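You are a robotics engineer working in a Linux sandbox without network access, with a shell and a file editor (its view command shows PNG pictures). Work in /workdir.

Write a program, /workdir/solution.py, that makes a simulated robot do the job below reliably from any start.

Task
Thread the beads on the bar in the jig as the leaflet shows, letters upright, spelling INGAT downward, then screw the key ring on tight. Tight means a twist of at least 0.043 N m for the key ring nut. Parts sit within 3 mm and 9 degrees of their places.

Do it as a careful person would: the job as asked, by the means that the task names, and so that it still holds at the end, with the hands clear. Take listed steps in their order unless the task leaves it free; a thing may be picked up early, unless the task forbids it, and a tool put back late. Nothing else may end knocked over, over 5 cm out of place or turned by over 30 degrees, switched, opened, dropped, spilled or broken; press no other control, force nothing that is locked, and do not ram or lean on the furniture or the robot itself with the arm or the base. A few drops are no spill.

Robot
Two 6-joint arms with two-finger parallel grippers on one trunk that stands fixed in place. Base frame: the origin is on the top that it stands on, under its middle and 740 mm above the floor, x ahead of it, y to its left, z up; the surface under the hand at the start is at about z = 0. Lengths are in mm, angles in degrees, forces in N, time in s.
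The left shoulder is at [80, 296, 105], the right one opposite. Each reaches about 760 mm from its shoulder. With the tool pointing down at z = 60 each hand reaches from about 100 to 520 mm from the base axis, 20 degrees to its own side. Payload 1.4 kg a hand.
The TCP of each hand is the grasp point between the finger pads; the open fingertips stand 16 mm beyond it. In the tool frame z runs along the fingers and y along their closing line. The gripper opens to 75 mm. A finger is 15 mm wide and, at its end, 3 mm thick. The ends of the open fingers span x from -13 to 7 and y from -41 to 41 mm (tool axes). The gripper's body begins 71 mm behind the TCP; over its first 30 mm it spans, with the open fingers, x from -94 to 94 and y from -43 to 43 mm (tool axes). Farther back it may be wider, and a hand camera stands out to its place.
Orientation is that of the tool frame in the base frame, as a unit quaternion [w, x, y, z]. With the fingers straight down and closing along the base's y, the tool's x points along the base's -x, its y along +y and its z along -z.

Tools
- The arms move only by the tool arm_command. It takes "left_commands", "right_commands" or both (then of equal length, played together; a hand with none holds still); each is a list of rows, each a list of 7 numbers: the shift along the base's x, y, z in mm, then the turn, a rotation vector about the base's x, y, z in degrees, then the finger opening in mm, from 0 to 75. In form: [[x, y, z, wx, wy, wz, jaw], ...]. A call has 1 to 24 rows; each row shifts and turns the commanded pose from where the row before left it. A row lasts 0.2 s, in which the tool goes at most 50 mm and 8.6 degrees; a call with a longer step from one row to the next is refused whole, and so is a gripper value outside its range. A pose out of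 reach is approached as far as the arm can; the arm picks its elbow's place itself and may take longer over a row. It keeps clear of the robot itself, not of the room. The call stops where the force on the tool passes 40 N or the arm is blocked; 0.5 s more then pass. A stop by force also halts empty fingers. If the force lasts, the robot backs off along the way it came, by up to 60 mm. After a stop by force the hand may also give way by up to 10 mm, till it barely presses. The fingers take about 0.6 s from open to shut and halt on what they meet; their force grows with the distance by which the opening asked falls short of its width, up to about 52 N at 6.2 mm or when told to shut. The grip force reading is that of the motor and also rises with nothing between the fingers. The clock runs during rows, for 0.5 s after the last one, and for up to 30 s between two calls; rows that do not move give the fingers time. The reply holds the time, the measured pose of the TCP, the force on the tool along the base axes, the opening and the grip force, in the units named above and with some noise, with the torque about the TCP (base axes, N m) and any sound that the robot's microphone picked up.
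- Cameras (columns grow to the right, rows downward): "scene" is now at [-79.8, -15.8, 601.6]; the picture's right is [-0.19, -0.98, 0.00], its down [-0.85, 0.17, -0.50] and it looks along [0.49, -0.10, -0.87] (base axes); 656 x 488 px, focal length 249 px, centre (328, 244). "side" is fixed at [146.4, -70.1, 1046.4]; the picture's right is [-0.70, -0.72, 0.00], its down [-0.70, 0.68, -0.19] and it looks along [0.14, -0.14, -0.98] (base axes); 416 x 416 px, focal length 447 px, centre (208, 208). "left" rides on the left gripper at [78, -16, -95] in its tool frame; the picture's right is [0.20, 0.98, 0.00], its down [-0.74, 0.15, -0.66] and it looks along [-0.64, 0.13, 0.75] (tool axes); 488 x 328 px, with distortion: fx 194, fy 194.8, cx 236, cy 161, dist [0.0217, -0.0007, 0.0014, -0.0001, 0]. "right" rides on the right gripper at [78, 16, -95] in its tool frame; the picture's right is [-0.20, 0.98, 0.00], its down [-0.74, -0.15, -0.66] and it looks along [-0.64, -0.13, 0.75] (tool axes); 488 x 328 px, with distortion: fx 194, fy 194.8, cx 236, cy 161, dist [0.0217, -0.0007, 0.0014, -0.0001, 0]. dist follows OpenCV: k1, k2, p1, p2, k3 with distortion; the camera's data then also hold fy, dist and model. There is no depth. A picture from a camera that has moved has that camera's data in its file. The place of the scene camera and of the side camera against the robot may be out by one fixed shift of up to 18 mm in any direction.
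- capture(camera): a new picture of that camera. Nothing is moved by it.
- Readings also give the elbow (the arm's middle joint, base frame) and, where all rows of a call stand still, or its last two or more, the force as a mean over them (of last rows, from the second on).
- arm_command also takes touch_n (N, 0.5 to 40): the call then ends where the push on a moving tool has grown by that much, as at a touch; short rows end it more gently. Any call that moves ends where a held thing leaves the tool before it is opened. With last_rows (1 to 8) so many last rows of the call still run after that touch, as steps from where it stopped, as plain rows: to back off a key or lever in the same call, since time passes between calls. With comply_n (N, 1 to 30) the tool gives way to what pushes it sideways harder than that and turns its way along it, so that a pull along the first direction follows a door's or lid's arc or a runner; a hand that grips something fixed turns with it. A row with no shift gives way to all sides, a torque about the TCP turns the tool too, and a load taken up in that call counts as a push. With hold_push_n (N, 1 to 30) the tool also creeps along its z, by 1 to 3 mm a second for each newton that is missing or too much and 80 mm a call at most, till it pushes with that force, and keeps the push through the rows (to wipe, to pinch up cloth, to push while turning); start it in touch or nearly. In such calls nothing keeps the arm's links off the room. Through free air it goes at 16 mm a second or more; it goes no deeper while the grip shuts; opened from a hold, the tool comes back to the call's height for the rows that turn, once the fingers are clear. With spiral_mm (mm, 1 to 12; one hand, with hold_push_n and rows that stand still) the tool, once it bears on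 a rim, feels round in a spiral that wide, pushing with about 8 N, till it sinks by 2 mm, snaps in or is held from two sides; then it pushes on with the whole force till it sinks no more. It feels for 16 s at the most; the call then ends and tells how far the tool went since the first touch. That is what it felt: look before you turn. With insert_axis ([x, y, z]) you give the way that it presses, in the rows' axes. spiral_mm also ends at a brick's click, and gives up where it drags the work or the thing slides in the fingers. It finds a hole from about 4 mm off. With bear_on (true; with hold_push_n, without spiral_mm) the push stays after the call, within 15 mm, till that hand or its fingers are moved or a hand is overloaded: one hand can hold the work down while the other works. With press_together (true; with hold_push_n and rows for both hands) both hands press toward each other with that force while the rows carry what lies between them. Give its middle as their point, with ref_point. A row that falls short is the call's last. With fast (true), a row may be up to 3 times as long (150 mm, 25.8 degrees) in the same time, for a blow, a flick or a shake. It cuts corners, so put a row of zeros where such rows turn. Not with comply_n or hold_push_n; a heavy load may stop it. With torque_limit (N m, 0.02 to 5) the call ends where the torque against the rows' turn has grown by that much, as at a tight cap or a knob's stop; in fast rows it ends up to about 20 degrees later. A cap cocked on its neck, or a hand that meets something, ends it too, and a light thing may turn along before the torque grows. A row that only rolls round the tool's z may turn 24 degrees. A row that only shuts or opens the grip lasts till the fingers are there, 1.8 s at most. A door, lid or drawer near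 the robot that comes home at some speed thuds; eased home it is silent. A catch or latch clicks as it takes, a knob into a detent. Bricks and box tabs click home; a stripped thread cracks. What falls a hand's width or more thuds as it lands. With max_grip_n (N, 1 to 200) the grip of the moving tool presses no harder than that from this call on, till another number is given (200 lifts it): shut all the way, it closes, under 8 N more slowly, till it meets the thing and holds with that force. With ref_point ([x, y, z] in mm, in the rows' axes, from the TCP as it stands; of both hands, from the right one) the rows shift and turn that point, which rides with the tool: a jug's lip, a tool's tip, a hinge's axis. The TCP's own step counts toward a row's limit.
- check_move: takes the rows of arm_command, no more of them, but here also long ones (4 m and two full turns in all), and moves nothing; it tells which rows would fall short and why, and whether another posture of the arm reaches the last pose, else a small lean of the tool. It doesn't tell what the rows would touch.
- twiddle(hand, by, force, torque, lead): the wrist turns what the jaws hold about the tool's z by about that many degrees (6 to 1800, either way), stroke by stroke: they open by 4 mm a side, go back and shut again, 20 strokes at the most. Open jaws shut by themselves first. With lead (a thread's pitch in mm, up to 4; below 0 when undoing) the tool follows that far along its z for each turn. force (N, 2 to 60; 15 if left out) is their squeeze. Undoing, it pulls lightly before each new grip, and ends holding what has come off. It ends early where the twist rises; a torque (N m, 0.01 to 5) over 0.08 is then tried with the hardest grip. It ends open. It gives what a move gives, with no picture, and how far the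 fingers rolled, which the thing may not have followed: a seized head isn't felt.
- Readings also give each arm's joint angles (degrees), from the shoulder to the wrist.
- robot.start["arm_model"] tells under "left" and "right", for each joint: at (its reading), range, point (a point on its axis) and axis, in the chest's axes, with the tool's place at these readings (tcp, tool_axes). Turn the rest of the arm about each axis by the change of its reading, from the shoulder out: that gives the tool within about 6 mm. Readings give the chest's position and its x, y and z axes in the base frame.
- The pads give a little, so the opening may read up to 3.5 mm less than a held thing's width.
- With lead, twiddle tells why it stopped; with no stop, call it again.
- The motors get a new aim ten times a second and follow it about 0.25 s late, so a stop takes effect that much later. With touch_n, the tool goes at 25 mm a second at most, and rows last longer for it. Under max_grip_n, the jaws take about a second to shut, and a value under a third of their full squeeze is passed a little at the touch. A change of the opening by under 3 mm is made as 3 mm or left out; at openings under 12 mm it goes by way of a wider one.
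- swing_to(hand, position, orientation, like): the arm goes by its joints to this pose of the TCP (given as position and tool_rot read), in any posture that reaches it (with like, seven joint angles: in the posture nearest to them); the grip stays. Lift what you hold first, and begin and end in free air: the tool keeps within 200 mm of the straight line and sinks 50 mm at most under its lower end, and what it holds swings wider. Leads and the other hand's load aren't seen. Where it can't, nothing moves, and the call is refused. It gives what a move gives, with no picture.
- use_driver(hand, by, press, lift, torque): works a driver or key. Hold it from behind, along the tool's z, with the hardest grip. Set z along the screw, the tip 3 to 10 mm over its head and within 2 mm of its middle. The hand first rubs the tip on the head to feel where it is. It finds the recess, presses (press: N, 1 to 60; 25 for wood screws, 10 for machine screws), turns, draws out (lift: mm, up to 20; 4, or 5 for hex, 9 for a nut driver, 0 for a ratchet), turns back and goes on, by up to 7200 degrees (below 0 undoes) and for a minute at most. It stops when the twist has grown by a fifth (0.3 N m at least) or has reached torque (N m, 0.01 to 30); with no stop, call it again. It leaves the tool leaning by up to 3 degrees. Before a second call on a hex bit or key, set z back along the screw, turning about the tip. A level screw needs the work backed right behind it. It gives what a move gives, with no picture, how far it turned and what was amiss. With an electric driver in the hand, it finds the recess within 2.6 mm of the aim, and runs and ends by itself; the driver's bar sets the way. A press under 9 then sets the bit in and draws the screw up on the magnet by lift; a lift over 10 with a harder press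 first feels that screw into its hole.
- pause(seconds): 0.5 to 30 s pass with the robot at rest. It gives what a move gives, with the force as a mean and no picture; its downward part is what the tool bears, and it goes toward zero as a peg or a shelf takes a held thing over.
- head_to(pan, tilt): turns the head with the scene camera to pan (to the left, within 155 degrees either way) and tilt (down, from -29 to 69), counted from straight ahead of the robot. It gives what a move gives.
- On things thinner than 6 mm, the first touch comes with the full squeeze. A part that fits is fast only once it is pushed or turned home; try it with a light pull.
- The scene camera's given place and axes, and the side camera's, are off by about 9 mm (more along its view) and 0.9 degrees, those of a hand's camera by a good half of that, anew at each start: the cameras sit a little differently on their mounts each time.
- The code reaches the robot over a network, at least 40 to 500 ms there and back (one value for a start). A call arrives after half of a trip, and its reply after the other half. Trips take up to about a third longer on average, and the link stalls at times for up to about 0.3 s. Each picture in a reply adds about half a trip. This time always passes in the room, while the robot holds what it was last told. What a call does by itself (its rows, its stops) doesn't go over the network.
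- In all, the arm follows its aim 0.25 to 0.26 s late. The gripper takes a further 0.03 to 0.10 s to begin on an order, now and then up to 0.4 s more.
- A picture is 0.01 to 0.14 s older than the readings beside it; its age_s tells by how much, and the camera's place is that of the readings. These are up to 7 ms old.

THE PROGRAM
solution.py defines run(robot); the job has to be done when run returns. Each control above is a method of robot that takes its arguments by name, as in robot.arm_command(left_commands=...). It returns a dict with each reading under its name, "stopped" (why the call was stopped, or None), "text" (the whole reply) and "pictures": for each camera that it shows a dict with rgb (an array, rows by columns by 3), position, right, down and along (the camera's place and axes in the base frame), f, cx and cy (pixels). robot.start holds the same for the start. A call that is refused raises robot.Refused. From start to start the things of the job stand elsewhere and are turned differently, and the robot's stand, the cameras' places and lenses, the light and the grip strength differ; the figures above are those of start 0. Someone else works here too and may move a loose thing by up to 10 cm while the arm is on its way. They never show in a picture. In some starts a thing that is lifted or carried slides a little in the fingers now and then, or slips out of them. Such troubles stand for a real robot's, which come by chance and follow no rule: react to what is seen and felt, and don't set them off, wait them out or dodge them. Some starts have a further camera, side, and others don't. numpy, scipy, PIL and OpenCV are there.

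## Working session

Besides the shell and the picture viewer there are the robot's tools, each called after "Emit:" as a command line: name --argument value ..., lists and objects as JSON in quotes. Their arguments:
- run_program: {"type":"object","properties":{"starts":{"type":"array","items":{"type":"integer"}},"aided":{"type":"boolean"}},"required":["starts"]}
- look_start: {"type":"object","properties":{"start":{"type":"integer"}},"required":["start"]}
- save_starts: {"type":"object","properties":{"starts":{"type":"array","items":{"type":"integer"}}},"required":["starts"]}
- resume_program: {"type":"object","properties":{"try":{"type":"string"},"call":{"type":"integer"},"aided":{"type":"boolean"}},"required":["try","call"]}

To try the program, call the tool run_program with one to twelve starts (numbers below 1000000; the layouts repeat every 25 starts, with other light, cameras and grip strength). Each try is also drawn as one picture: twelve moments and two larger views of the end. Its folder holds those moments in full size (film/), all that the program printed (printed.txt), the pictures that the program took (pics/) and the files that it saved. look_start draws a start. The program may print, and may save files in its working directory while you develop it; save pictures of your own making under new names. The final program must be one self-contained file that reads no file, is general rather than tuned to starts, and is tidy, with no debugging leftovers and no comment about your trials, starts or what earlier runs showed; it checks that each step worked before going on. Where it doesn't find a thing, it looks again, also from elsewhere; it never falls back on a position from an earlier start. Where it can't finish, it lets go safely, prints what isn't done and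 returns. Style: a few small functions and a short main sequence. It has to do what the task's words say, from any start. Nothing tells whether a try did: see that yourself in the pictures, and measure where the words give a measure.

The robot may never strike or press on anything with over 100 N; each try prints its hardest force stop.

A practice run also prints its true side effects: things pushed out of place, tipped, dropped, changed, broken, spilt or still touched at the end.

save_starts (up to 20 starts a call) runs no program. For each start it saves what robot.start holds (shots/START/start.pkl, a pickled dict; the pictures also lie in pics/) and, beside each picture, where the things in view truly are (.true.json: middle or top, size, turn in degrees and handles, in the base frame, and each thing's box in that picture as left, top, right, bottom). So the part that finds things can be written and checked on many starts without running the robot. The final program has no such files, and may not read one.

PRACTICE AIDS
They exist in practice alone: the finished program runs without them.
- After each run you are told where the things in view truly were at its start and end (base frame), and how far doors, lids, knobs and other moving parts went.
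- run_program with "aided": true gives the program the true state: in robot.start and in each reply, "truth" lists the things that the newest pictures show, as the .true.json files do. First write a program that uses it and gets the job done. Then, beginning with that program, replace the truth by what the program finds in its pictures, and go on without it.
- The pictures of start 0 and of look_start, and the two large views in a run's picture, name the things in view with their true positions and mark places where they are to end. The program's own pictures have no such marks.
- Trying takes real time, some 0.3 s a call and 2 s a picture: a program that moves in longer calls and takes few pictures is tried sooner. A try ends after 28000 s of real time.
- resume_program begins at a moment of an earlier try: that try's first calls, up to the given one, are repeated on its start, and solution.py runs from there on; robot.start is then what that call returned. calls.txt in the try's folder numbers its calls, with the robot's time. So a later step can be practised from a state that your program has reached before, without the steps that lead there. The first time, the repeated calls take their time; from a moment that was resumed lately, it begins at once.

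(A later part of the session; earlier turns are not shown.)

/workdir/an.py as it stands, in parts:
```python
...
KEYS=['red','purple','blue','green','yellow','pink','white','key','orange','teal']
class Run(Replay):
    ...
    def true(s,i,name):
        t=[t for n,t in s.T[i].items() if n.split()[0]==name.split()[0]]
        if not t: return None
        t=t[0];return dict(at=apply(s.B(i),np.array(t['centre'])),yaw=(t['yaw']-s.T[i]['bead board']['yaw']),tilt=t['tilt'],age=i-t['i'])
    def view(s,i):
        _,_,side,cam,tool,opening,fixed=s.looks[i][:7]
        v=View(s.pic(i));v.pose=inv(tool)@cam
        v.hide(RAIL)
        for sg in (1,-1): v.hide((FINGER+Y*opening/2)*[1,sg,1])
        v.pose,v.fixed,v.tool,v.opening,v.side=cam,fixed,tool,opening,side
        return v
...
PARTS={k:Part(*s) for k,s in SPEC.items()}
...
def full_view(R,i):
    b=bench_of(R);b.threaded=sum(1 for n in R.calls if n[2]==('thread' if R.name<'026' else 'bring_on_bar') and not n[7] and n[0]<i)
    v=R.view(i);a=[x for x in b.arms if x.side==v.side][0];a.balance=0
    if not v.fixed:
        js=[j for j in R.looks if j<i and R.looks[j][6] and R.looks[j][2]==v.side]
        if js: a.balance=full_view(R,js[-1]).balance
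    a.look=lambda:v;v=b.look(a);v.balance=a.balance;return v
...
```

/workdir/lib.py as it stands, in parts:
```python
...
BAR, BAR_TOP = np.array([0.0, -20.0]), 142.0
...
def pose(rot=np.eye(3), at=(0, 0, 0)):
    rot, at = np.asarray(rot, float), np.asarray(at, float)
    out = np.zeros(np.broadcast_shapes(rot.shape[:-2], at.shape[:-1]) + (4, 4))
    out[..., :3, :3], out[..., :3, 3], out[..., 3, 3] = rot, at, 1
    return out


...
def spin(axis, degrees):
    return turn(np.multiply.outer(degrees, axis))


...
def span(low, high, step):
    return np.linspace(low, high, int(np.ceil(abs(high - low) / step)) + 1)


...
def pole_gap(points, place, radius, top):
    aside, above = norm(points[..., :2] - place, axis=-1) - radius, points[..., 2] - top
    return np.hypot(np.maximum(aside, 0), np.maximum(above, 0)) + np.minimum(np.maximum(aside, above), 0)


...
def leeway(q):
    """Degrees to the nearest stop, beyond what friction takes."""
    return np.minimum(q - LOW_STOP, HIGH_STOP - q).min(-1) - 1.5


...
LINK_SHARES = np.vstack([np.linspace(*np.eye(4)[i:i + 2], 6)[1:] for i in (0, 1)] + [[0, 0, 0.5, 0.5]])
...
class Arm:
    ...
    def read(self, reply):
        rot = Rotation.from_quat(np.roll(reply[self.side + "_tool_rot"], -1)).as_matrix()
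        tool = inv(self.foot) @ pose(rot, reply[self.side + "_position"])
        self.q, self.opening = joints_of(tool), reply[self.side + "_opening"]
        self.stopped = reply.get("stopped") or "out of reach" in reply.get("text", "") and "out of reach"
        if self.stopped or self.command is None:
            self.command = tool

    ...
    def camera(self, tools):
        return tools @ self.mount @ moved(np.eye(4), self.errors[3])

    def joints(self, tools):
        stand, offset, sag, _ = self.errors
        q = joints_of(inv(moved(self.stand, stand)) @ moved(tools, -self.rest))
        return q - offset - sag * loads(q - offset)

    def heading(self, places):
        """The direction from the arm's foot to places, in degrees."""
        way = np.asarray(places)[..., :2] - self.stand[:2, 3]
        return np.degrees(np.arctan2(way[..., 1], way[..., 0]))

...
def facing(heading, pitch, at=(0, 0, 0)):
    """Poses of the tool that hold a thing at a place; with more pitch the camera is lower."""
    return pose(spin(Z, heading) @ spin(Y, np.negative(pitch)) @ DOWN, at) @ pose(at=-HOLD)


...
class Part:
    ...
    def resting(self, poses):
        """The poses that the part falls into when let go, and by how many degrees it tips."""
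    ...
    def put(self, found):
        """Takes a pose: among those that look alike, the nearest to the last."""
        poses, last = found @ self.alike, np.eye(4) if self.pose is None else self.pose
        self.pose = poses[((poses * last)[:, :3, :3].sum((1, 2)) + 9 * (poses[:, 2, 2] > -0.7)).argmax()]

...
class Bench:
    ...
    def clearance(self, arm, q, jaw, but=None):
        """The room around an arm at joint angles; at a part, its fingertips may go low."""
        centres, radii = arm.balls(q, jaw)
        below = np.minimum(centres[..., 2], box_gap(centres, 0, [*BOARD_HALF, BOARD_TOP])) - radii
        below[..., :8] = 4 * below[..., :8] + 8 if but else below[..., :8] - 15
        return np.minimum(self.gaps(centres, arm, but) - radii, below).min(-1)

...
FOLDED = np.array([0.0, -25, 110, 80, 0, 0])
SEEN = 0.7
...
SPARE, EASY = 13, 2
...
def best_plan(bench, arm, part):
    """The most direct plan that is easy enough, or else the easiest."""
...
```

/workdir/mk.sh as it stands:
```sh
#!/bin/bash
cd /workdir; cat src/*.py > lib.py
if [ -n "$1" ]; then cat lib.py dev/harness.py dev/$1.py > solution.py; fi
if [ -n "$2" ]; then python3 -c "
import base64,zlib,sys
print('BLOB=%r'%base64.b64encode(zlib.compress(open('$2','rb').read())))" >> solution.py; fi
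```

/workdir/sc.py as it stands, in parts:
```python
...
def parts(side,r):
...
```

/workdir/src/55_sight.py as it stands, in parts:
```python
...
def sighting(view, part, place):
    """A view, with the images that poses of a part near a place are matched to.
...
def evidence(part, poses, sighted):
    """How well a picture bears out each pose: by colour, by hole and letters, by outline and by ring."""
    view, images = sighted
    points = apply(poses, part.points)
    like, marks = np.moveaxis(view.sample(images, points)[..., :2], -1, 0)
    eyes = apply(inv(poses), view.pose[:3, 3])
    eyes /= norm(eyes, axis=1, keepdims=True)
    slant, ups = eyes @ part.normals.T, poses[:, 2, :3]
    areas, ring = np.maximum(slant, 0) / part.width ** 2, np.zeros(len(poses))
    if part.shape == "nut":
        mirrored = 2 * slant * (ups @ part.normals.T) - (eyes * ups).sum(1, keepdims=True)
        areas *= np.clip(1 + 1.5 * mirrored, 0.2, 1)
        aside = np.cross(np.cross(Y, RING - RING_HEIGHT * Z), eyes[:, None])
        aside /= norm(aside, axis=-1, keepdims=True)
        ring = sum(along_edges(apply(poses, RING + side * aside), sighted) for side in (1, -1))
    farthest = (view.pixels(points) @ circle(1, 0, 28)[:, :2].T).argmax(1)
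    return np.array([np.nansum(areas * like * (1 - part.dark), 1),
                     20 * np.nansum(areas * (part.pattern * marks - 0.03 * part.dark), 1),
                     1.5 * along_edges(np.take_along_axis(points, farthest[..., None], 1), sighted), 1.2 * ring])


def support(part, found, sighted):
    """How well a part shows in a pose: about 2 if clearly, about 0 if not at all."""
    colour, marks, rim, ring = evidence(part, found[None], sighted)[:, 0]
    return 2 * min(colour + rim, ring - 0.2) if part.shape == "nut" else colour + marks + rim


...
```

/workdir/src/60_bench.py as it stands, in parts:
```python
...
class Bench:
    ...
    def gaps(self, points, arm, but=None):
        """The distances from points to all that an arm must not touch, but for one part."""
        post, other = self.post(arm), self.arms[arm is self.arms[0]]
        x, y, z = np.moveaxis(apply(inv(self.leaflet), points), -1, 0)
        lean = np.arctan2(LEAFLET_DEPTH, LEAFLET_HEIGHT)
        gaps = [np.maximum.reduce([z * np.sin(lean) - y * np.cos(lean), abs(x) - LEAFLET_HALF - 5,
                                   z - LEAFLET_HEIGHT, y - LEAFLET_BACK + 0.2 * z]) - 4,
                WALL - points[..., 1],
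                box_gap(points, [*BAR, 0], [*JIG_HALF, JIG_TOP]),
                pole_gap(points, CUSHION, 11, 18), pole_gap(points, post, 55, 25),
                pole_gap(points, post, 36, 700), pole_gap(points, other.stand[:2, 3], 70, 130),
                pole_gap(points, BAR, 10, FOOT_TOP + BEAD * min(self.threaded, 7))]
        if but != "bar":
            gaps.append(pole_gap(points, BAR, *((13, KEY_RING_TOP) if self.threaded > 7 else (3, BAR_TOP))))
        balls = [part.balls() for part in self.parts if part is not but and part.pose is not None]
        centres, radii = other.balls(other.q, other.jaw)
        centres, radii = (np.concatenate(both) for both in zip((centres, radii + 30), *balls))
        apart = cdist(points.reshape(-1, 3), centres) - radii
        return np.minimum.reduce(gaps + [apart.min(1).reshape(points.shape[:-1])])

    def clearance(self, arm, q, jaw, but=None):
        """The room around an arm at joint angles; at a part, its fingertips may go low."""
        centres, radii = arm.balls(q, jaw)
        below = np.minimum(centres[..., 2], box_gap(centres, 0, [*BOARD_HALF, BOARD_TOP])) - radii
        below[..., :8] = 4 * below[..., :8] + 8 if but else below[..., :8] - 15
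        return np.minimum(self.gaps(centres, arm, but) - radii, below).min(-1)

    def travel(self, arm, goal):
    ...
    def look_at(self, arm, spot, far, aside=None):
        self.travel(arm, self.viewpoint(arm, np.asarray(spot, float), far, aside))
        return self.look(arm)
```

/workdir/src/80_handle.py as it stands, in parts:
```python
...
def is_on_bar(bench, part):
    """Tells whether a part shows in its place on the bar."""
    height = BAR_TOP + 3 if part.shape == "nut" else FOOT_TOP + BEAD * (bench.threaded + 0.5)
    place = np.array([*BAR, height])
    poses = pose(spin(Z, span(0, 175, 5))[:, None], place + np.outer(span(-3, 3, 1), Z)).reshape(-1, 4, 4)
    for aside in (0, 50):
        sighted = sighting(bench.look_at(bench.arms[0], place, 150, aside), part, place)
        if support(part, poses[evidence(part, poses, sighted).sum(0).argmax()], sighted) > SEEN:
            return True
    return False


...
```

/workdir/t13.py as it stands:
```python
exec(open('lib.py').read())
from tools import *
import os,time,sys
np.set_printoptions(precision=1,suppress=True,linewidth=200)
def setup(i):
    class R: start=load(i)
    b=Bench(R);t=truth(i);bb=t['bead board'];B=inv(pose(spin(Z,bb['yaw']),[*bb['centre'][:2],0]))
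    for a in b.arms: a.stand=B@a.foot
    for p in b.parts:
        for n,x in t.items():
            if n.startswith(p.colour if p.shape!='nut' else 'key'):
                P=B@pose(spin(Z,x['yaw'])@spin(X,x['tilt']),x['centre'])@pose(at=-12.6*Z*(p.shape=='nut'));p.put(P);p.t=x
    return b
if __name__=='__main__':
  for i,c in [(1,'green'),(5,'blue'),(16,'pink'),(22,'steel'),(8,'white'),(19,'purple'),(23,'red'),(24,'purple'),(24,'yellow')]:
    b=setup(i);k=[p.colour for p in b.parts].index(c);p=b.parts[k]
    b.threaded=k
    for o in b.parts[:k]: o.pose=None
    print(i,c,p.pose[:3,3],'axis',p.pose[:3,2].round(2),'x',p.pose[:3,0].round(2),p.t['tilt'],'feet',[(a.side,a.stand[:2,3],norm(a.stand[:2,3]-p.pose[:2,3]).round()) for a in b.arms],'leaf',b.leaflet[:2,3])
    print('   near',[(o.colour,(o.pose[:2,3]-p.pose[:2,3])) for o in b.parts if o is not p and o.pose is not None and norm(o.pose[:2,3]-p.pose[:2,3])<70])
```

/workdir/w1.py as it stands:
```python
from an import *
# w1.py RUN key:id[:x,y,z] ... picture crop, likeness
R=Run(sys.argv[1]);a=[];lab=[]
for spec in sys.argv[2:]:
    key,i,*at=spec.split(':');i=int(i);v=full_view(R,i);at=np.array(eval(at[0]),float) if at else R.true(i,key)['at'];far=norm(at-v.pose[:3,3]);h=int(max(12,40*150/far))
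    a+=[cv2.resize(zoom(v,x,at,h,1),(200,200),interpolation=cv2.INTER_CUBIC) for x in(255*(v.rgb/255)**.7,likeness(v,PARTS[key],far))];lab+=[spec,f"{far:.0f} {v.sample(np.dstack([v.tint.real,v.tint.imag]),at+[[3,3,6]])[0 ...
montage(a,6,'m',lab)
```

```bash
cd /workdir && export OMP_NUM_THREADS=1 OPENBLAS_NUM_THREADS=1; python3 - <<'E'
import re
def sub(f,a,b):
    s=open(f).read();assert a in s,(f,a);open(f,'w').write(s.replace(a,b))
sub('src/55_sight.py','''    return 2 * min(colour + rim, ring - 0.2) if part.shape == "nut" else colour + marks + rim
''','''    if part.shape == "nut":
        return 2 * min(colour + rim, ring - 0.2)
    return min(colour + marks + rim, 5 * colour)
''')
sub('src/80_handle.py','''        sighted = sighting(bench.look_at(bench.arms[0], place, 150, aside), part, place)
''','''        view = bench.look_at(bench.arms[0], place, 150, aside)
        view.board = ~view.hidden
        sighted = sighting(view, part, place)
''')
sub('src/60_bench.py','''        return np.minimum(self.gaps(centres, arm, but) - radii, below).min(-1)
''','''        camera, upper_arm = centres[..., -len(LINK_SHARES) - 1, :], centres[..., -len(LINK_SHARES):-6, :]
        own = np.minimum(norm(upper_arm - camera[..., None, :], axis=-1).min(-1) - 76,
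                         pole_gap(camera, arm.stand[:2, 3], 87, 130))
        return np.minimum(np.minimum(self.gaps(centres, arm, but) - radii, below).min(-1), own)
''')
sub('src/60_bench.py','other.stand[:2, 3], 70, 130)','other.stand[:2, 3], 95, 130)')
E
./mk.sh; cat > t12.py <<'E'
from t13 import *
for i in sorted(map(int,os.listdir('shots'))):
    if i in(25,26) or (sys.argv[1:] and str(i) not in sys.argv[1:]): continue
    b=setup(i);b.arms[1].q=FOLDED
    out=[];t0=time.time();near=[]
    for k,p in enumerate(b.parts[:8]):
        b.threaded=k
        if p.pose is None: continue
        near.append([norm(a.stand[:2,3]-p.pose[:2,3]) for a in b.arms])
        seq=''
        for step in range(5):
            try: P=best_plan(b,b.arms[0],p)
            except Trouble: seq+='FAIL%s'%np.round(near[-1]);break
            if P.threads: seq+=f'T{P.ease:.0f}';break
            seq+=f"M{'p' if abs(P.jaw-p.width-SPARE)>1e-6 else ''}{P.ease:.0f} ";p.put(p.resting(P.end)[0])
        if not(seq[0]=='T' and float(seq[1:])>=2): out.append(f'{p.colour}:{seq}')
        p.pose=None
    near=np.array(near);print(i,near.min(0).round(),near[:,0].max().round(),' | '.join(out),round(time.time()-t0,1))
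E
python3 t12.py; python3 - <<'E'
from an import *
R=Run('027_start101');p=PARTS['white']
for i in (297,358,360,362):
    v=full_view(R,i);v.board=~v.hidden;place=np.array([*BAR,126]);s=sighting(v,p,place)
    poses=pose(spin(Z,span(0,175,5))[:,None],place+np.outer(span(-3,3,1),Z)).reshape(-1,4,4)
    e=evidence(p,poses,s);j=e.sum(0).argmax();print(i,e[:,j].round(2).tolist(),support(p,poses[j],s))
E
```

```text
0 [144. 370.] 456.0 green:M7 T8 | white:M8 T8 | steel:M8 M8 T5 1.1
1 [216. 258.] 510.0 green:Mp7 T8 | white:M5 T8 | steel:M8 T5 1.0
2 [229. 303.] 477.0 purple:M8 M8 T8 | steel:M8 M8 T5 0.8
3 [257. 170.] 496.0 steel:Mp8 M8 T5 0.6
4 [241. 336.] 458.0 steel:M8 T5 0.3
5 [247. 359.] 630.0 blue:Mp8 M7 T8 | steel:M8 M8 T5 0.8
6 [126. 294.] 479.0 purple:Mp8 T8 | green:M5 T8 | pink:M8 T8 | steel:M8 T5 1.2
7 [303. 308.] 541.0 steel:M8 T5 0.3
8 [244. 344.] 439.0 blue:M8 T8 0.3
9 [204. 394.] 483.0 steel:M8 T5 0.3
10 [229. 315.] 379.0 steel:M8 T5 0.4
12 [177. 349.] 540.0 red:M8 T8 | purple:M2 T8 | steel:M8 M8 T5 1.0
13 [218. 338.] 497.0 steel:M8 M8 T5 0.6
14 [167. 456.] 453.0 green:M8 M8 T8 | steel:M8 M8 T5 1.0
15 [282. 290.] 517.0 steel:M3 M8 T5 0.6
16 [291. 212.] 505.0 pink:Mp5 T8 | steel:Mp8 M6 T5 1.0
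17 [167. 423.] 373.0 steel:Mp8 M8 T5 0.8
19 [219. 330.] 456.0 steel:M8 M8 T5 0.6
20 [254. 289.] 524.0 pink:M4 M8 M7 T8 | steel:M8 T5 0.8
21 [225. 394.] 532.0 steel:M8 T5 0.3
22 [179. 286.] 444.0 steel:Mp8 M8 T5 0.6
23 [230. 280.] 509.0 red:M3 T8 | purple:M8 M7 T8 | yellow:M7 M8 T8 | steel:M8 M8 T5 1.5
24 [162. 522.] 395.0 steel:M8 T5 0.3
36 [309. 296.] 522.0 steel:M8 T5 0.3
297 [-0.61, 0.01, 0.12, 0.0] -3.0535432906659614
358 [0.48, 0.06, 0.44, 0.0] 0.9765991920962503
360 [0.41, 0.03, 0.58, 0.0] 1.020922987840335
362 [0.1, 0.01, 0.32, 0.0] 0.4390004135981426
```

```bash
cd /workdir && python3 - <<'E'
def sub(f,a,b):
    s=open(f).read();assert a in s,(f,a);open(f,'w').write(s.replace(a,b))
sub('src/80_handle.py','sighted).sum(0).argmax()], sighted) > SEEN:','sighted).sum(0).argmax()], sighted) > SEEN / 2:')
E
./mk.sh full
```

```text
(no output)
```

Emit:
run_program --starts '[101,104]' --aided true

```text
start 101: the program ran to its end; ended at 1925 s after 687 calls; force stops 0; side effects: none; picture: runs/028_start101/film.png
truly, at the start (base frame, mm): red flower bead middle [195.0, 40.0, 15.0], turned 168.0 degrees; purple letter bead middle [359.0, 19.0, 15.0], turned 51.0 degrees; blue letter bead middle [108.0, -47.0, 15.0], turned 106.0 degrees; green letter bead middle [336.0, 88.0, 15.0], turned 99.0 degrees; yellow letter bead middle [367.0, 152.0, 15.0], turned -144.0 degrees; pink letter bead middle [547.0, 149.0, 15.0], turned -63.0 degrees; white round bead middle [227.0, 163.0, 8.0], turned 75.0 degrees; key ring nut middle [306.0, 200.0, 15.0], turned -169.0 degrees; orange letter bead middle [407.0, 88.0, 15.0], turned -138.0 degrees; teal letter bead middle [223.0, -88.0, 15.0], turned -145.0 degrees; charm bar middle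 [290.0, 71.0, 76.0], turned -135.0 degrees; bead board middle [304.0, 57.0, 15.0], turned -135.0 degrees; bead charm leaflet middle [554.0, -88.0, 133.0], turned -131.0 degrees
truly, at the end (base frame, mm): red flower bead middle [290.0, 72.0, 42.0], turned -52.0 degrees; purple letter bead middle [289.0, 71.0, 56.0], turned -89.0 degrees; blue letter bead middle [289.0, 71.0, 70.0], turned -89.0 degrees; green letter bead middle [290.0, 71.0, 84.0], turned -87.0 degrees; yellow letter bead middle [289.0, 71.0, 98.0], turned 4.0 degrees; pink letter bead middle [290.0, 71.0, 112.0], turned 97.0 degrees; white round bead middle [290.0, 71.0, 126.0], turned 30.0 degrees; key ring nut middle [290.0, 71.0, 154.0], turned -46.0 degrees; charm bar middle [290.0, 71.0, 76.0], turned -138.0 degrees; bead board middle [304.0, 57.0, 15.0], turned -135.0 degrees; orange letter bead middle [407.0, 89.0, 15.0], turned -138.0 degrees; teal letter bead middle [223.0, -88.0, 15.0], turned -145.0 degrees; bead charm leaflet middle [554.0, -88.0, 133.0], turned -131.0 degrees
Trying again: the white bead has moved.
Trying again: the white bead has moved.
Trying again: the white bead has moved.
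Not done: tighten the key ring (the key ring does not get tight).
calls 688 cpu 180

start 104: the program ran to its end; ended at 337 s after 124 calls; force stops 0; side effects: none; picture: runs/028_start104/film.png
truly, at the start (base frame, mm): red flower bead middle [267.0, 20.0, 15.0], turned 36.0 degrees; purple letter bead middle [430.0, 30.0, 15.0], turned 105.0 degrees; blue letter bead middle [100.0, 34.0, 7.0], turned 178.0 degrees; green letter bead middle [274.0, 188.0, 15.0], turned -100.0 degrees; yellow letter bead middle [206.0, 30.0, 15.0], turned 56.0 degrees; pink letter bead middle [491.0, 161.0, 15.0], turned -3.0 degrees; white round bead middle [307.0, -10.0, 15.0], turned 114.0 degrees; key ring nut middle [215.0, 125.0, 15.0], turned 164.0 degrees; orange letter bead middle [407.0, 88.0, 15.0], turned -138.0 degrees; charm bar middle [290.0, 71.0, 76.0], turned -135.0 degrees; bead board middle [304.0, 57.0, 15.0], turned -135.0 degrees; teal letter bead middle [223.0, -88.0, 15.0], turned -145.0 degrees; bead charm leaflet middle [538.0, -94.0, 133.0], turned -140.0 degrees
truly, at the end (base frame, mm): red flower bead middle [289.0, 70.0, 42.0], turned 46.0 degrees; purple letter bead middle [430.0, 30.0, 15.0], turned 105.0 degrees; blue letter bead middle [100.0, 34.0, 7.0], turned 178.0 degrees; green letter bead middle [274.0, 188.0, 15.0], turned -100.0 degrees; yellow letter bead middle [206.0, 30.0, 15.0], turned 56.0 degrees; pink letter bead middle [491.0, 161.0, 15.0], turned -3.0 degrees; white round bead middle [307.0, -10.0, 15.0], turned 114.0 degrees; key ring nut middle [217.0, 124.0, 15.0], turned 164.0 degrees; teal letter bead middle [223.0, -88.0, 15.0], turned -145.0 degrees; charm bar middle [290.0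, 71.0, 76.0], turned -135.0 degrees; bead board middle [304.0, 57.0, 15.0], turned -135.0 degrees; bead charm leaflet middle [538.0, -94.0, 133.0], turned -140.0 degrees; orange letter bead middle [407.0, 88.0, 15.0], turned -138.0 degrees
Trying again: out of reach.
Not done: thread the red bead, thread the purple bead, thread the blue bead, thread the green bead, thread the yellow bead, thread the pink bead, thread the white bead, thread the key ring, tighten the key ring (the red bead is not to be found).
calls 125 cpu 32
```

```bash
cd /workdir && export OMP_NUM_THREADS=1 OPENBLAS_NUM_THREADS=1; python3 an.py 028_start104 0 62 examine,approach,take,carry,slip_over_tip,thread,is_on_bar,free_hand,best_plan; python3 - <<'E'
from an import *
R=Run('028_start101')
for n in R.calls:
    if n[2]=='stroke':
        i=n[0];r=R.log[i][2];t=R.true(i,'key');print(i,np.round(n[6][0]),n[6][1],r['left_opening'],r['left_torque'],r['stopped'],t['at'],t['yaw'],R.true(i,'pink')['yaw'])
E
```

```text
23-23F examine red bead True [51.4  0.1 15. ] e[-0.9  0.1  0. ] tilt 0/0 dyaw 0 
26-26F examine red bead True [51.5  0.  15. ] e[-0.9  0.   0. ] tilt 0/0 dyaw -4 
26-26F best_plan ease 2.9 threads True jaw 30.0 
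29-29F examine red bead True [51.5  0.  15. ] e[-0.8  0.   0. ] tilt 0/0 dyaw -2 
31-31F examine red bead True [51.5  0.1 15. ] e[-0.8  0.1  0. ] tilt 0/0 dyaw -2 
26-31F approach red bead True [51.5  0.1 15. ] e[-0.8  0.1  0. ] tilt 0/0 dyaw -2 
31-35 take None jaw 16.3 held [ 1.7 -0.  14. ] e[-0.9 -0.2 -0.4] tilt 1/0 dyaw -3 true [52.3 20.  57. ] 
35-37F carry None jaw 16.3 held [ 1.7 -0.  14. ] e[-1.5 -0.7  0.2] tilt 0/0 dyaw -3 true [  0.   3. 167.] 
39-47 slip_over_tip True jaw 16.3 held [ 1.7 -0.  14. ] e[-0.9 -0.7  0.3] tilt 1/2 dyaw -3 true [  0.    1.6 140. ] 
35-48 thread  Trouble('out of reach')
48-50 free_hand  
375 130.0 False 13.3 [-0.02, -0.04, 0.05] None [ -2.8 -19.8 158. ] -8.0 103.0
384 130.0 False 12.9 [-0.02, -0.03, 0.04] None [  0.7 -19.1 157. ] 224.0 100.0
392 130.0 False 21.4 [-0.05, 0.01, 0.01] None [  0.  -18.4 157. ] 93.0 100.0
400 130.0 False 13.3 [0.01, 0.01, 0.0] None [ -0.7 -19.1 157. ] -8.0 108.0
408 130.0 False 13.3 [0.0, -0.04, 0.02] None [  0.7 -19.1 156. ] 221.0 107.0
417 130.0 False 13.3 [0.0, -0.01, -0.02] None [  0.7 -19.1 156. ] 55.0 107.0
424 130.0 False 22.4 [0.01, 0.01, 0.05] None [  1.4 -19.8 156. ] 286.0 107.0
432 130.0 False 13.3 [-0.01, -0.04, 0.02] None [  0.  -18.4 156. ] 172.0 116.0
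440 130.0 False 13.3 [-0.02, 0.01, 0.0] None [  0.7 -19.1 155. ] 42.0 116.0
447 130.0 False 13.3 [0.03, 0.01, 0.0] None [  0.7 -21.9 155. ] 236.0 118.0
454 130.0 False 22.4 [-0.01, -0.01, 0.01] None [  0.7 -19.1 155. ] 107.0 117.0
464 130.0 False 13.3 [0.0, -0.04, 0.0] None [  0.  -18.4 155. ] -7.0 119.0
474 130.0 False 12.9 [-0.01, -0.02, -0.01] None [  0.7 -19.1 154. ] 224.0 119.0
483 130.0 False 21.8 [0.0, 0.02, 0.02] None [  0.7 -19.1 154. ] 93.0 119.0
490 130.0 False 13.3 [0.02, 0.0, 0.02] None [  0.  -18.4 154. ] -7.0 120.0
497 130.0 False 12.9 [0.03, -0.01, 0.01] None [  0.  -18.4 154. ] 223.0 120.0
504 130.0 False 21.8 [-0.01, -0.03, 0.05] None [  0.7 -19.1 154. ] 93.0 119.0
512 103.0 True 13.6 [-0.02, -0.09, 0.11] stopped in row 12 (left hand): the torque grew by the amount asked; the commanded pose is now the measured one [  0.  -19.8 154. ] 86.0 115.0
519 104.0 True 13.6 [-0.01, -0.08, 0.14] stopped in row 12 (left hand): the torque grew by the amount asked; the commanded pose is now the measured one [  0.  -19.8 154. ] 85.0 115.0
527 101.0 True 13.3 [-0.01, -0.01, 0.21] stopped in row 10 (left hand): the torque grew by the amount asked; the commanded pose is now the measured one [  0.  -19.8 154. ] 86.0 117.0
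537 103.0 True 13.6 [-0.02, -0.02, 0.12] stopped in row 12 (left hand): the torque grew by the amount asked; the commanded pose is now the measured one [  0.  -19.8 154. ] 86.0 116.0
546 102.0 True 13.6 [0.0, -0.01, 0.09] stopped in row 11 (left hand): the torque grew by the amount asked; the commanded pose is now the measured one [ -0.7 -20.5 154. ] 86.0 122.0
553 102.0 True 13.6 [-0.03, -0.03, 0.09] stopped in row 11 (left hand): the torque grew by the amount asked; the commanded pose is now the measured one [  0.  -19.8 154. ] 86.0 122.0
561 102.0 True 13.6 [0.05, -0.01, 0.17] stopped in row 10 (left hand): the torque grew by the amount asked; the commanded pose is now the measured one [  0.  -21.2 154. ] 86.0 164.0
568 103.0 True 13.9 [-0.04, -0.03, 0.12] stopped in row 12 (left hand): the torque grew by the amount asked; the commanded pose is now the measured one [ -0.7 -20.5 154. ] 86.0 163.0
575 103.0 True 13.6 [0.0, -0.04, 0.09] stopped in row 11 (left hand): the torque grew by the amount asked; the commanded pose is now the measured one [  0.  -19.8 154. ] 86.0 166.0
582 102.0 True 13.3 [0.09, -0.02, 0.14] stopped in row 10 (left hand): the torque grew by the amount asked; the commanded pose is now the measured one [  0.  -21.2 154. ] 86.0 178.0
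591 104.0 True 13.6 [-0.02, -0.01, 0.19] stopped in row 12 (left hand): the torque grew by the amount asked; the commanded pose is now the measured one [  0.  -19.8 154. ] 85.0 179.0
599 102.0 True 13.6 [-0.01, -0.08, 0.09] stopped in row 11 (left hand): the torque grew by the amount asked; the commanded pose is now the measured one [  0.  -19.8 154. ] 86.0 178.0
608 102.0 True 13.6 [0.02, -0.01, 0.15] stopped in row 10 (left hand): the torque grew by the amount asked; the commanded pose is now the measured one [ -1.4 -21.2 154. ] 86.0 203.0
615 100.0 True 13.3 [-0.01, -0.04, 0.11] stopped in row 9 (left hand): the torque grew by the amount asked; the commanded pose is now the measured one [  0.7 -20.5 154. ] 86.0 202.0
622 103.0 True 11.6 [-0.08, 0.15, 0.12] stopped in row 11 (left hand): the torque grew by the amount asked; the commanded pose is now the measured one [  1.4 -22.6 154. ] 86.0 203.0
632 104.0 True 13.6 [0.04, 0.04, 0.1] stopped in row 12 (left hand): the torque grew by the amount asked; the commanded pose is now the measured one [  0.  -21.2 154. ] 86.0 207.0
639 102.0 True 13.3 [0.03, 0.0, 0.15] stopped in row 10 (left hand): the torque grew by the amount asked; the commanded pose is now the measured one [ -0.7 -20.5 154. ] 86.0 216.0
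649 103.0 True 13.6 [0.01, 0.01, 0.21] stopped in row 12 (left hand): the torque grew by the amount asked; the commanded pose is now the measured one [ -0.7 -20.5 154. ] 86.0 216.0
657 102.0 True 13.6 [0.01, -0.02, 0.14] stopped in row 11 (left hand): the torque grew by the amount asked; the commanded pose is now the measured one [ -1.4 -21.2 154. ] 86.0 223.0
664 102.0 True 13.6 [0.01, -0.02, 0.14] stopped in row 10 (left hand): the torque grew by the amount asked; the commanded pose is now the measured one [ -0.7 -20.5 154. ] 86.0 222.0
671 102.0 True 13.6 [-0.05, -0.07, 0.13] stopped in row 12 (left hand): the torque grew by the amount asked; the commanded pose is now the measured one [  0.  -19.8 154. ] 86.0 221.0
678 101.0 True 13.6 [-0.04, 0.0, 0.16] stopped in row 10 (left hand): the torque grew by the amount asked; the commanded pose is now the measured one [  0.  -19.8 154. ] 86.0 221.0
685 104.0 True 13.6 [-0.06, -0.03, 0.13] stopped in row 12 (left hand): the torque grew by the amount asked; the commanded pose is now the measured one [  0.  -19.8 154. ] 85.0 229.0
```

```bash
cd /workdir && export OMP_NUM_THREADS=1 OPENBLAS_NUM_THREADS=1; python3 an.py 028_start101 255 375 examine,approach,take,slip_over_tip,thread,is_on_bar,free_hand,best_plan | cut -c1-150; python3 - <<'E'
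from an import *
R=Run('028_start101')
last=None
for i in range(0,560):
    y=[R.true(i,k) for k in KEYS[:7]];y=[int(t['yaw']%90) for t in y if t and norm(t['at'][:2]-BAR)<3 and t['at'][2]<128]
    if last is None or len(y)!=len(last) or len(y) and abs((np.array(y)-last+45)%90-45).max()>3:
        print(i,[n[2] for n in R.calls if n[3]<i<=n[0]][:1],y,R.true(i,'charm')['yaw'],end='; ');last=np.array(y)
E
```

```text
257-257F examine white bead True [160.1 -51.4  16.5] e[-1.1 -0.5  0.5] tilt 80/80 dyaw -13 
259-259F examine white bead False [160.1 -51.4  16.5] e[-1.1 -0.5  0.5] tilt 80/80 dyaw -13 
254-259F approach white bead None [160.1 -51.4  16.5] e[-1.1 -0.5  0.5] tilt 80/80 dyaw -13 Trouble('the white bead has moved')
259-261 free_hand  
264-264F examine white bead True [159.9 -51.3  16.5] e[-1.3 -0.4  0.5] tilt 80/80 dyaw -17 
266-266F examine white bead True [160.2 -51.3  16.5] e[-1.  -0.3  0.5] tilt 80/80 dyaw -8 
266-266F best_plan ease 8.0 threads False jaw 30.0 
269-269F examine white bead True [160.3 -51.3  16.5] e[-1.  -0.4  0.5] tilt 80/80 dyaw -12 
271-271F examine white bead True [160.1 -51.4  16.5] e[-1.1 -0.5  0.5] tilt 80/80 dyaw -12 
266-271F approach white bead True [160.1 -51.4  16.5] e[-1.1 -0.5  0.5] tilt 80/80 dyaw -11 
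271-275 take None jaw 15.3 held [ 0.4  0.  12.9] e[ 1.2 -0.9 -0.1] tilt 80/80 dyaw -22 true [158.4 -30.9  56. ] 
286-286F examine white bead True [-181.  -18.   15.] e[-0.7 -0.3  0. ] tilt 0/0 dyaw -20 
288-288F examine white bead True [-181.   -18.1   15. ] e[-0.7 -0.4  0. ] tilt 0/0 dyaw -17 
288-288F best_plan ease 8.0 threads True jaw 30.0 
290-290F examine white bead True [-181.   -18.1   15. ] e[-0.7 -0.4  0. ] tilt 0/0 dyaw -16 
292-292F examine white bead True [-181.   -18.1   15. ] e[-0.7 -0.4 -0. ] tilt 0/0 dyaw -17 
288-292F approach white bead True [-181.   -18.1   15. ] e[-0.7 -0.4 -0. ] tilt 0/0 dyaw -17 
292-296 take None jaw 15.0 held [ 1.  -0.  13.6] e[-0.3 -1.  -0.4] tilt 1/0 dyaw -18 true [-181.    3.   55.] 
300-305 slip_over_tip True jaw 15.0 held [ 1.  -0.  13.6] e[-0.6 -0.7 -0. ] tilt 1/2 dyaw -18 true [  0.7   0.9 139. ] 
296-307 thread  
307-309F is_on_bar white bead True  none 
312-312F examine key ring False [-95.3 -90.   14.8] e[-46.  -19.3  -0.2] tilt 90/90 dyaw -1 
314-314F examine key ring True [-49.5 -70.9  14.8] e[-0.1 -0.2 -0.2] tilt 90/90 dyaw -1 
316-316F examine key ring True [-49.6 -70.4  14.8] e[-0.1  0.1 -0.2] tilt 90/90 dyaw -0 
316-316F best_plan ease 7.4 threads False jaw 27.0 
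318-318F examine key ring True [-50.  -70.   14.8] e[-0.2  0.3 -0.2] tilt 90/90 dyaw 2 
320-320u examine key ring True [-50.2 -69.6  14.8] e[-0.3  0.7 -0.2] tilt 90/90 dyaw 2 
316-320u approach key ring True [-50.2 -69.6  14.8] e[-0.3  0.7 -0.2] tilt 90/90 dyaw 2 
320-324 take None jaw 12.9 held [ 3. -0. 13.] e[0.3 0.4 0.4] tilt 90/90 dyaw -0 true [-56.6 -60.6  54. ] 
335-335F examine key ring False [-158.  -68.   15.] e[-1.  -0.1  0.3] tilt 0/0 dyaw -2 
337-337F examine key ring True [-159.3  -67.8   15. ] e[-2.3  0.1  0.3] tilt 0/0 dyaw -3 
339-339F examine key ring False [-159.3  -67.8   15. ] e[-2.3  0.1  0.3] tilt 0/0 dyaw -3 
341-341F examine key ring True [-158.1  -68.3   15. ] e[-1.2 -0.4  0.3] tilt 0/0 dyaw -0 
344-344F examine key ring True [-158.1  -68.2   15. ] e[-1.1 -0.4  0.3] tilt 0/0 dyaw -1 
344-344F best_plan ease 5.3 threads True jaw 27.0 
346-346F examine key ring True [-158.2  -68.3   15. ] e[-1.3 -0.4  0.3] tilt 0/0 dyaw -1 
348-348F examine key ring True [-158.4  -68.2   15. ] e[-1.4 -0.3  0.3] tilt 0/0 dyaw -1 
344-348F approach key ring True [-158.4  -68.2   15. ] e[-1.4 -0.3  0.3] tilt 0/0 dyaw -1 
348-353 take None jaw 13.3 held [ 1.4  0.  13.7] e[-0.1  0.1  0.6] tilt 0/0 dyaw -1 true [-157.   -49.3   65. ] 
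357-360 slip_over_tip True jaw 13.3 held [ 1.4  0.  13.7] e[-1.   0.9  0.4] tilt 1/1 dyaw -2 true [  0.7  -1.9 157. ] 
353-362 thread  
362-364F is_on_bar key ring True  none 
0 [] [] 0.0; 45 ['thread'] [52] 0.0; 72 ['thread'] [52, 0] 0.0; 96 ['thread'] [52, 0, 0] 0.0; 145 ['thread'] [52, 0, 0, 1] 0.0; 174 ['thread'] [52, 0, 0, 1, 0] 0.0; 203 ['thread'] [52, 0, 0, 1, 0, 89] 0.0; 306 ['thread'] [52, 0, 0, 0, 0, 89, 18] 0.0; 373 ['stroke'] [70, 18, 19, 19, 19, 18, 37] 4.0; 374 ['stroke'] [64, 12, 12, 13, 12, 12, 30] -2.0; 398 ['stroke'] [74, 22, 23, 23, 22, 22, 40] 2.0; 399 ['stroke'] [69, 17, 18, 18, 18, 18, 36] -3.0; 430 ['stroke'] [77, 29, 30, 30, 30, 30, 48] 1.0; 431 ['stroke'] [73, 25, 26, 26, 26, 26, 44] -3.0; 462 ['stroke'] [82, 33, 34, 34, 34, 34, 52] 3.0; 463 ['stroke'] [76, 28, 28, 29, 29, 29, 47] -3.0; 488 ['stroke'] [83, 34, 35, 35, 35, 35, 54] 2.0; 489 ['stroke'] [78, 29, 30, 30, 30, 30, 49] -3.0; 510 ['stroke'] [83, 34, 35, 35, 35, 35, 54] 4.0; 511 ['stroke'] [75, 26, 27, 27, 27, 27, 46] -4.0; 517 ['stroke'] [83, 35, 36, 36, 36, 36, 54] 4.0; 518 ['stroke'] [76, 27, 28, 28, 28, 28, 46] -4.0; 519 ['stroke'] [72, 24, 25, 25, 25, 25, 43] -7.0; 520 ['stroke'] [76, 27, 28, 28, 28, 28, 47] -3.0; 525 ['stroke'] [84, 36, 37, 37, 37, 37, 57] 4.0; 526 ['stroke'] [76, 28, 29, 29, 29, 30, 49] -4.0; 535 ['stroke'] [82, 34, 35, 35, 35, 35, 55] 4.0; 536 ['stroke'] [75, 27, 27, 27, 27, 28, 47] -4.0; 544 ['stroke'] [88, 40, 40, 40, 40, 41, 61] 4.0; 545 ['stroke'] [81, 32, 33, 33, 33, 34, 53] -4.0; 551 ['stroke'] [89, 40, 41, 41, 41, 42, 62] 4.0; 552 ['stroke'] [81, 33, 34, 34, 33, 34, 55] -4.0; 559 ['stroke'] [40, 82, 82, 82, 82, 83, 13] 4.0; 
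```

```bash
cd /workdir && export OMP_NUM_THREADS=1 OPENBLAS_NUM_THREADS=1; cat > t14.py <<'E'
from t13 import *
for i in sorted(map(int,os.listdir('shots'))):
    if i in(25,26): continue
    b=setup(i);b.arms[1].q=FOLDED;a=b.arms[0];b.threaded=8
    for p in b.parts[:8]: p.pose=None
    o=[]
    for pitch in (0,4,8,12,22):
        ang=span(-92,92,5);T=facing(a.heading(BAR)+ang,pitch+0*ang,[*BAR,146]);q=a.joints(T)
        o.append(f"{pitch}:{leeway(q).min():.0f}/{b.clearance(a,q,38,'bar').min():.0f}")
    print(i,a.side,norm(a.stand[:2,3]-BAR).round(),o)
E
python3 t14.py
```

```text
0 right 265.0 ['0:3/13', '4:3/13', '8:3/13', '12:2/13', '22:-1/13']
1 left 324.0 ['0:-1/13', '4:2/13', '8:1/13', '12:1/13', '22:-2/13']
2 right 309.0 ['0:0/13', '4:2/13', '8:2/13', '12:1/13', '22:-1/13']
3 left 324.0 ['0:-1/13', '4:2/13', '8:1/13', '12:1/13', '22:-2/13']
4 left 324.0 ['0:-1/13', '4:2/13', '8:1/13', '12:1/13', '22:-2/13']
5 right 354.0 ['0:-5/13', '4:-0/13', '8:-1/13', '12:-1/13', '22:-4/13']
6 right 265.0 ['0:3/13', '4:3/13', '8:3/13', '12:2/13', '22:-1/13']
7 right 309.0 ['0:0/13', '4:2/13', '8:2/13', '12:1/13', '22:-1/13']
8 right 309.0 ['0:0/13', '4:2/13', '8:2/13', '12:1/13', '22:-1/13']
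9 right 309.0 ['0:0/13', '4:2/13', '8:2/13', '12:1/13', '22:-1/13']
10 right 289.0 ['0:2/13', '4:3/13', '8:2/13', '12:2/13', '22:-1/13']
12 left 243.0 ['0:3/13', '4:3/13', '8:2/13', '12:2/13', '22:-1/13']
13 right 309.0 ['0:0/13', '4:2/13', '8:2/13', '12:1/13', '22:-1/13']
14 right 289.0 ['0:2/13', '4:3/13', '8:2/13', '12:2/13', '22:-1/13']
15 right 289.0 ['0:2/13', '4:3/13', '8:2/13', '12:2/13', '22:-1/13']
16 left 324.0 ['0:-1/13', '4:2/13', '8:1/13', '12:1/13', '22:-2/13']
17 right 242.0 ['0:3/13', '4:3/13', '8:2/13', '12:2/13', '22:-1/13']
19 right 337.0 ['0:-3/13', '4:1/13', '8:0/13', '12:-0/13', '22:-3/13']
20 right 289.0 ['0:2/13', '4:3/13', '8:2/13', '12:2/13', '22:-1/13']
21 right 309.0 ['0:0/13', '4:2/13', '8:2/13', '12:1/13', '22:-1/13']
22 right 289.0 ['0:2/13', '4:3/13', '8:2/13', '12:2/13', '22:-1/13']
23 right 354.0 ['0:-5/13', '4:-0/13', '8:-1/13', '12:-1/13', '22:-4/13']
24 right 265.0 ['0:3/13', '4:3/13', '8:3/13', '12:2/13', '22:-1/13']
36 right 309.0 ['0:0/13', '4:2/13', '8:2/13', '12:1/13', '22:-1/13']
```

```bash
cd /workdir && export OMP_NUM_THREADS=1 OPENBLAS_NUM_THREADS=1; python3 an.py 028_start101 205 272 recognise | grep -v "orange\|teal" | cut -c1-100 | tail -32; python3 w1.py 028_start101 white:257 white:259 white:271
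```

```text
209-209F recognise white bead 1.8 [ -21.  -129.7    8.5] e[-0.5 -0.3  0.5] tilt 80/80 dyaw -24 
211-211F recognise white bead 1.7 [ -20.9 -129.7    8.5] e[-0.4 -0.3  0.5] tilt 80/80 dyaw -22 
211-211F recognise key ring 0.1 [ -22.1 -128.2    6.8] e[ 22.3 -45.9  -8.2] tilt 90/90 dyaw -62 
211-211F recognise key ring -0.7 [ -71.3 -106.9   14.8] e[ -9.3 -15.3  -0.2] tilt 90/90 dyaw 9 
213-213F recognise white bead 1.8 [ -21.  -129.8    8.5] e[-0.5 -0.4  0.5] tilt 80/80 dyaw -21 
215-215F recognise white bead 1.7 [ -20.9 -129.9    8.5] e[-0.4 -0.5  0.5] tilt 80/80 dyaw -22 
228-228F recognise white bead 2.0 [160.  -51.3  16.5] e[-1.2 -0.4  0.5] tilt 80/80 dyaw -29 
230-230F recognise white bead 1.7 [160.3 -51.4  16.5] e[-0.9 -0.5  0.5] tilt 80/80 dyaw -4 
233-233F recognise white bead 2.2 [160.1 -51.6  16.5] e[-1.1 -0.7  0.5] tilt 80/80 dyaw -22 
235-235F recognise white bead -0.1 [159.5 -52.4  16.5] e[-1.7 -1.5  0.5] tilt 80/80 dyaw -23 
240-240F recognise white bead 1.9 [160.  -51.2  16.5] e[-1.2 -0.3  0.5] tilt 80/80 dyaw -33 
242-242F recognise white bead 1.8 [160.3 -51.3  16.5] e[-0.9 -0.4  0.5] tilt 80/80 dyaw -19 
245-245F recognise white bead 2.1 [160.1 -51.5  16.5] e[-1.1 -0.6  0.5] tilt 80/80 dyaw -22 
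247-247F recognise white bead 0.2 [159.2 -52.7  16.5] e[-2.1 -1.8  0.5] tilt 80/80 dyaw -23 
252-252F recognise white bead 1.9 [159.9 -51.3  16.5] e[-1.3 -0.3  0.5] tilt 80/80 dyaw -31 
254-254F recognise white bead 1.8 [160.2 -51.5  16.5] e[-1.  -0.6  0.5] tilt 80/80 dyaw -17 
257-257F recognise white bead 2.2 [160.  -51.6  16.5] e[-1.2 -0.7  0.5] tilt 80/80 dyaw -23 
259-259F recognise white bead 0.1 [159.3 -52.6  16.5] e[-1.9 -1.7  0.5] tilt 80/80 dyaw -22 
264-264F recognise white bead 1.9 [159.9 -51.3  16.5] e[-1.3 -0.4  0.5] tilt 80/80 dyaw -27 
266-266F recognise white bead 1.8 [160.4 -51.3  16.5] e[-0.8 -0.4  0.5] tilt 80/80 dyaw -18 
269-269F recognise white bead 2.2 [160.3 -51.4  16.5] e[-1.  -0.5  0.5] tilt 80/80 dyaw -23 
271-271F recognise key ring -0.1 [165.  -44.2  14.8] e[231.4  43.9  -0.2] tilt 90/90 dyaw -18 
271-271F recognise white bead 1.0 [159.5 -52.3  16.5] e[-1.7 -1.4  0.5] tilt 80/80 dyaw -25 
```

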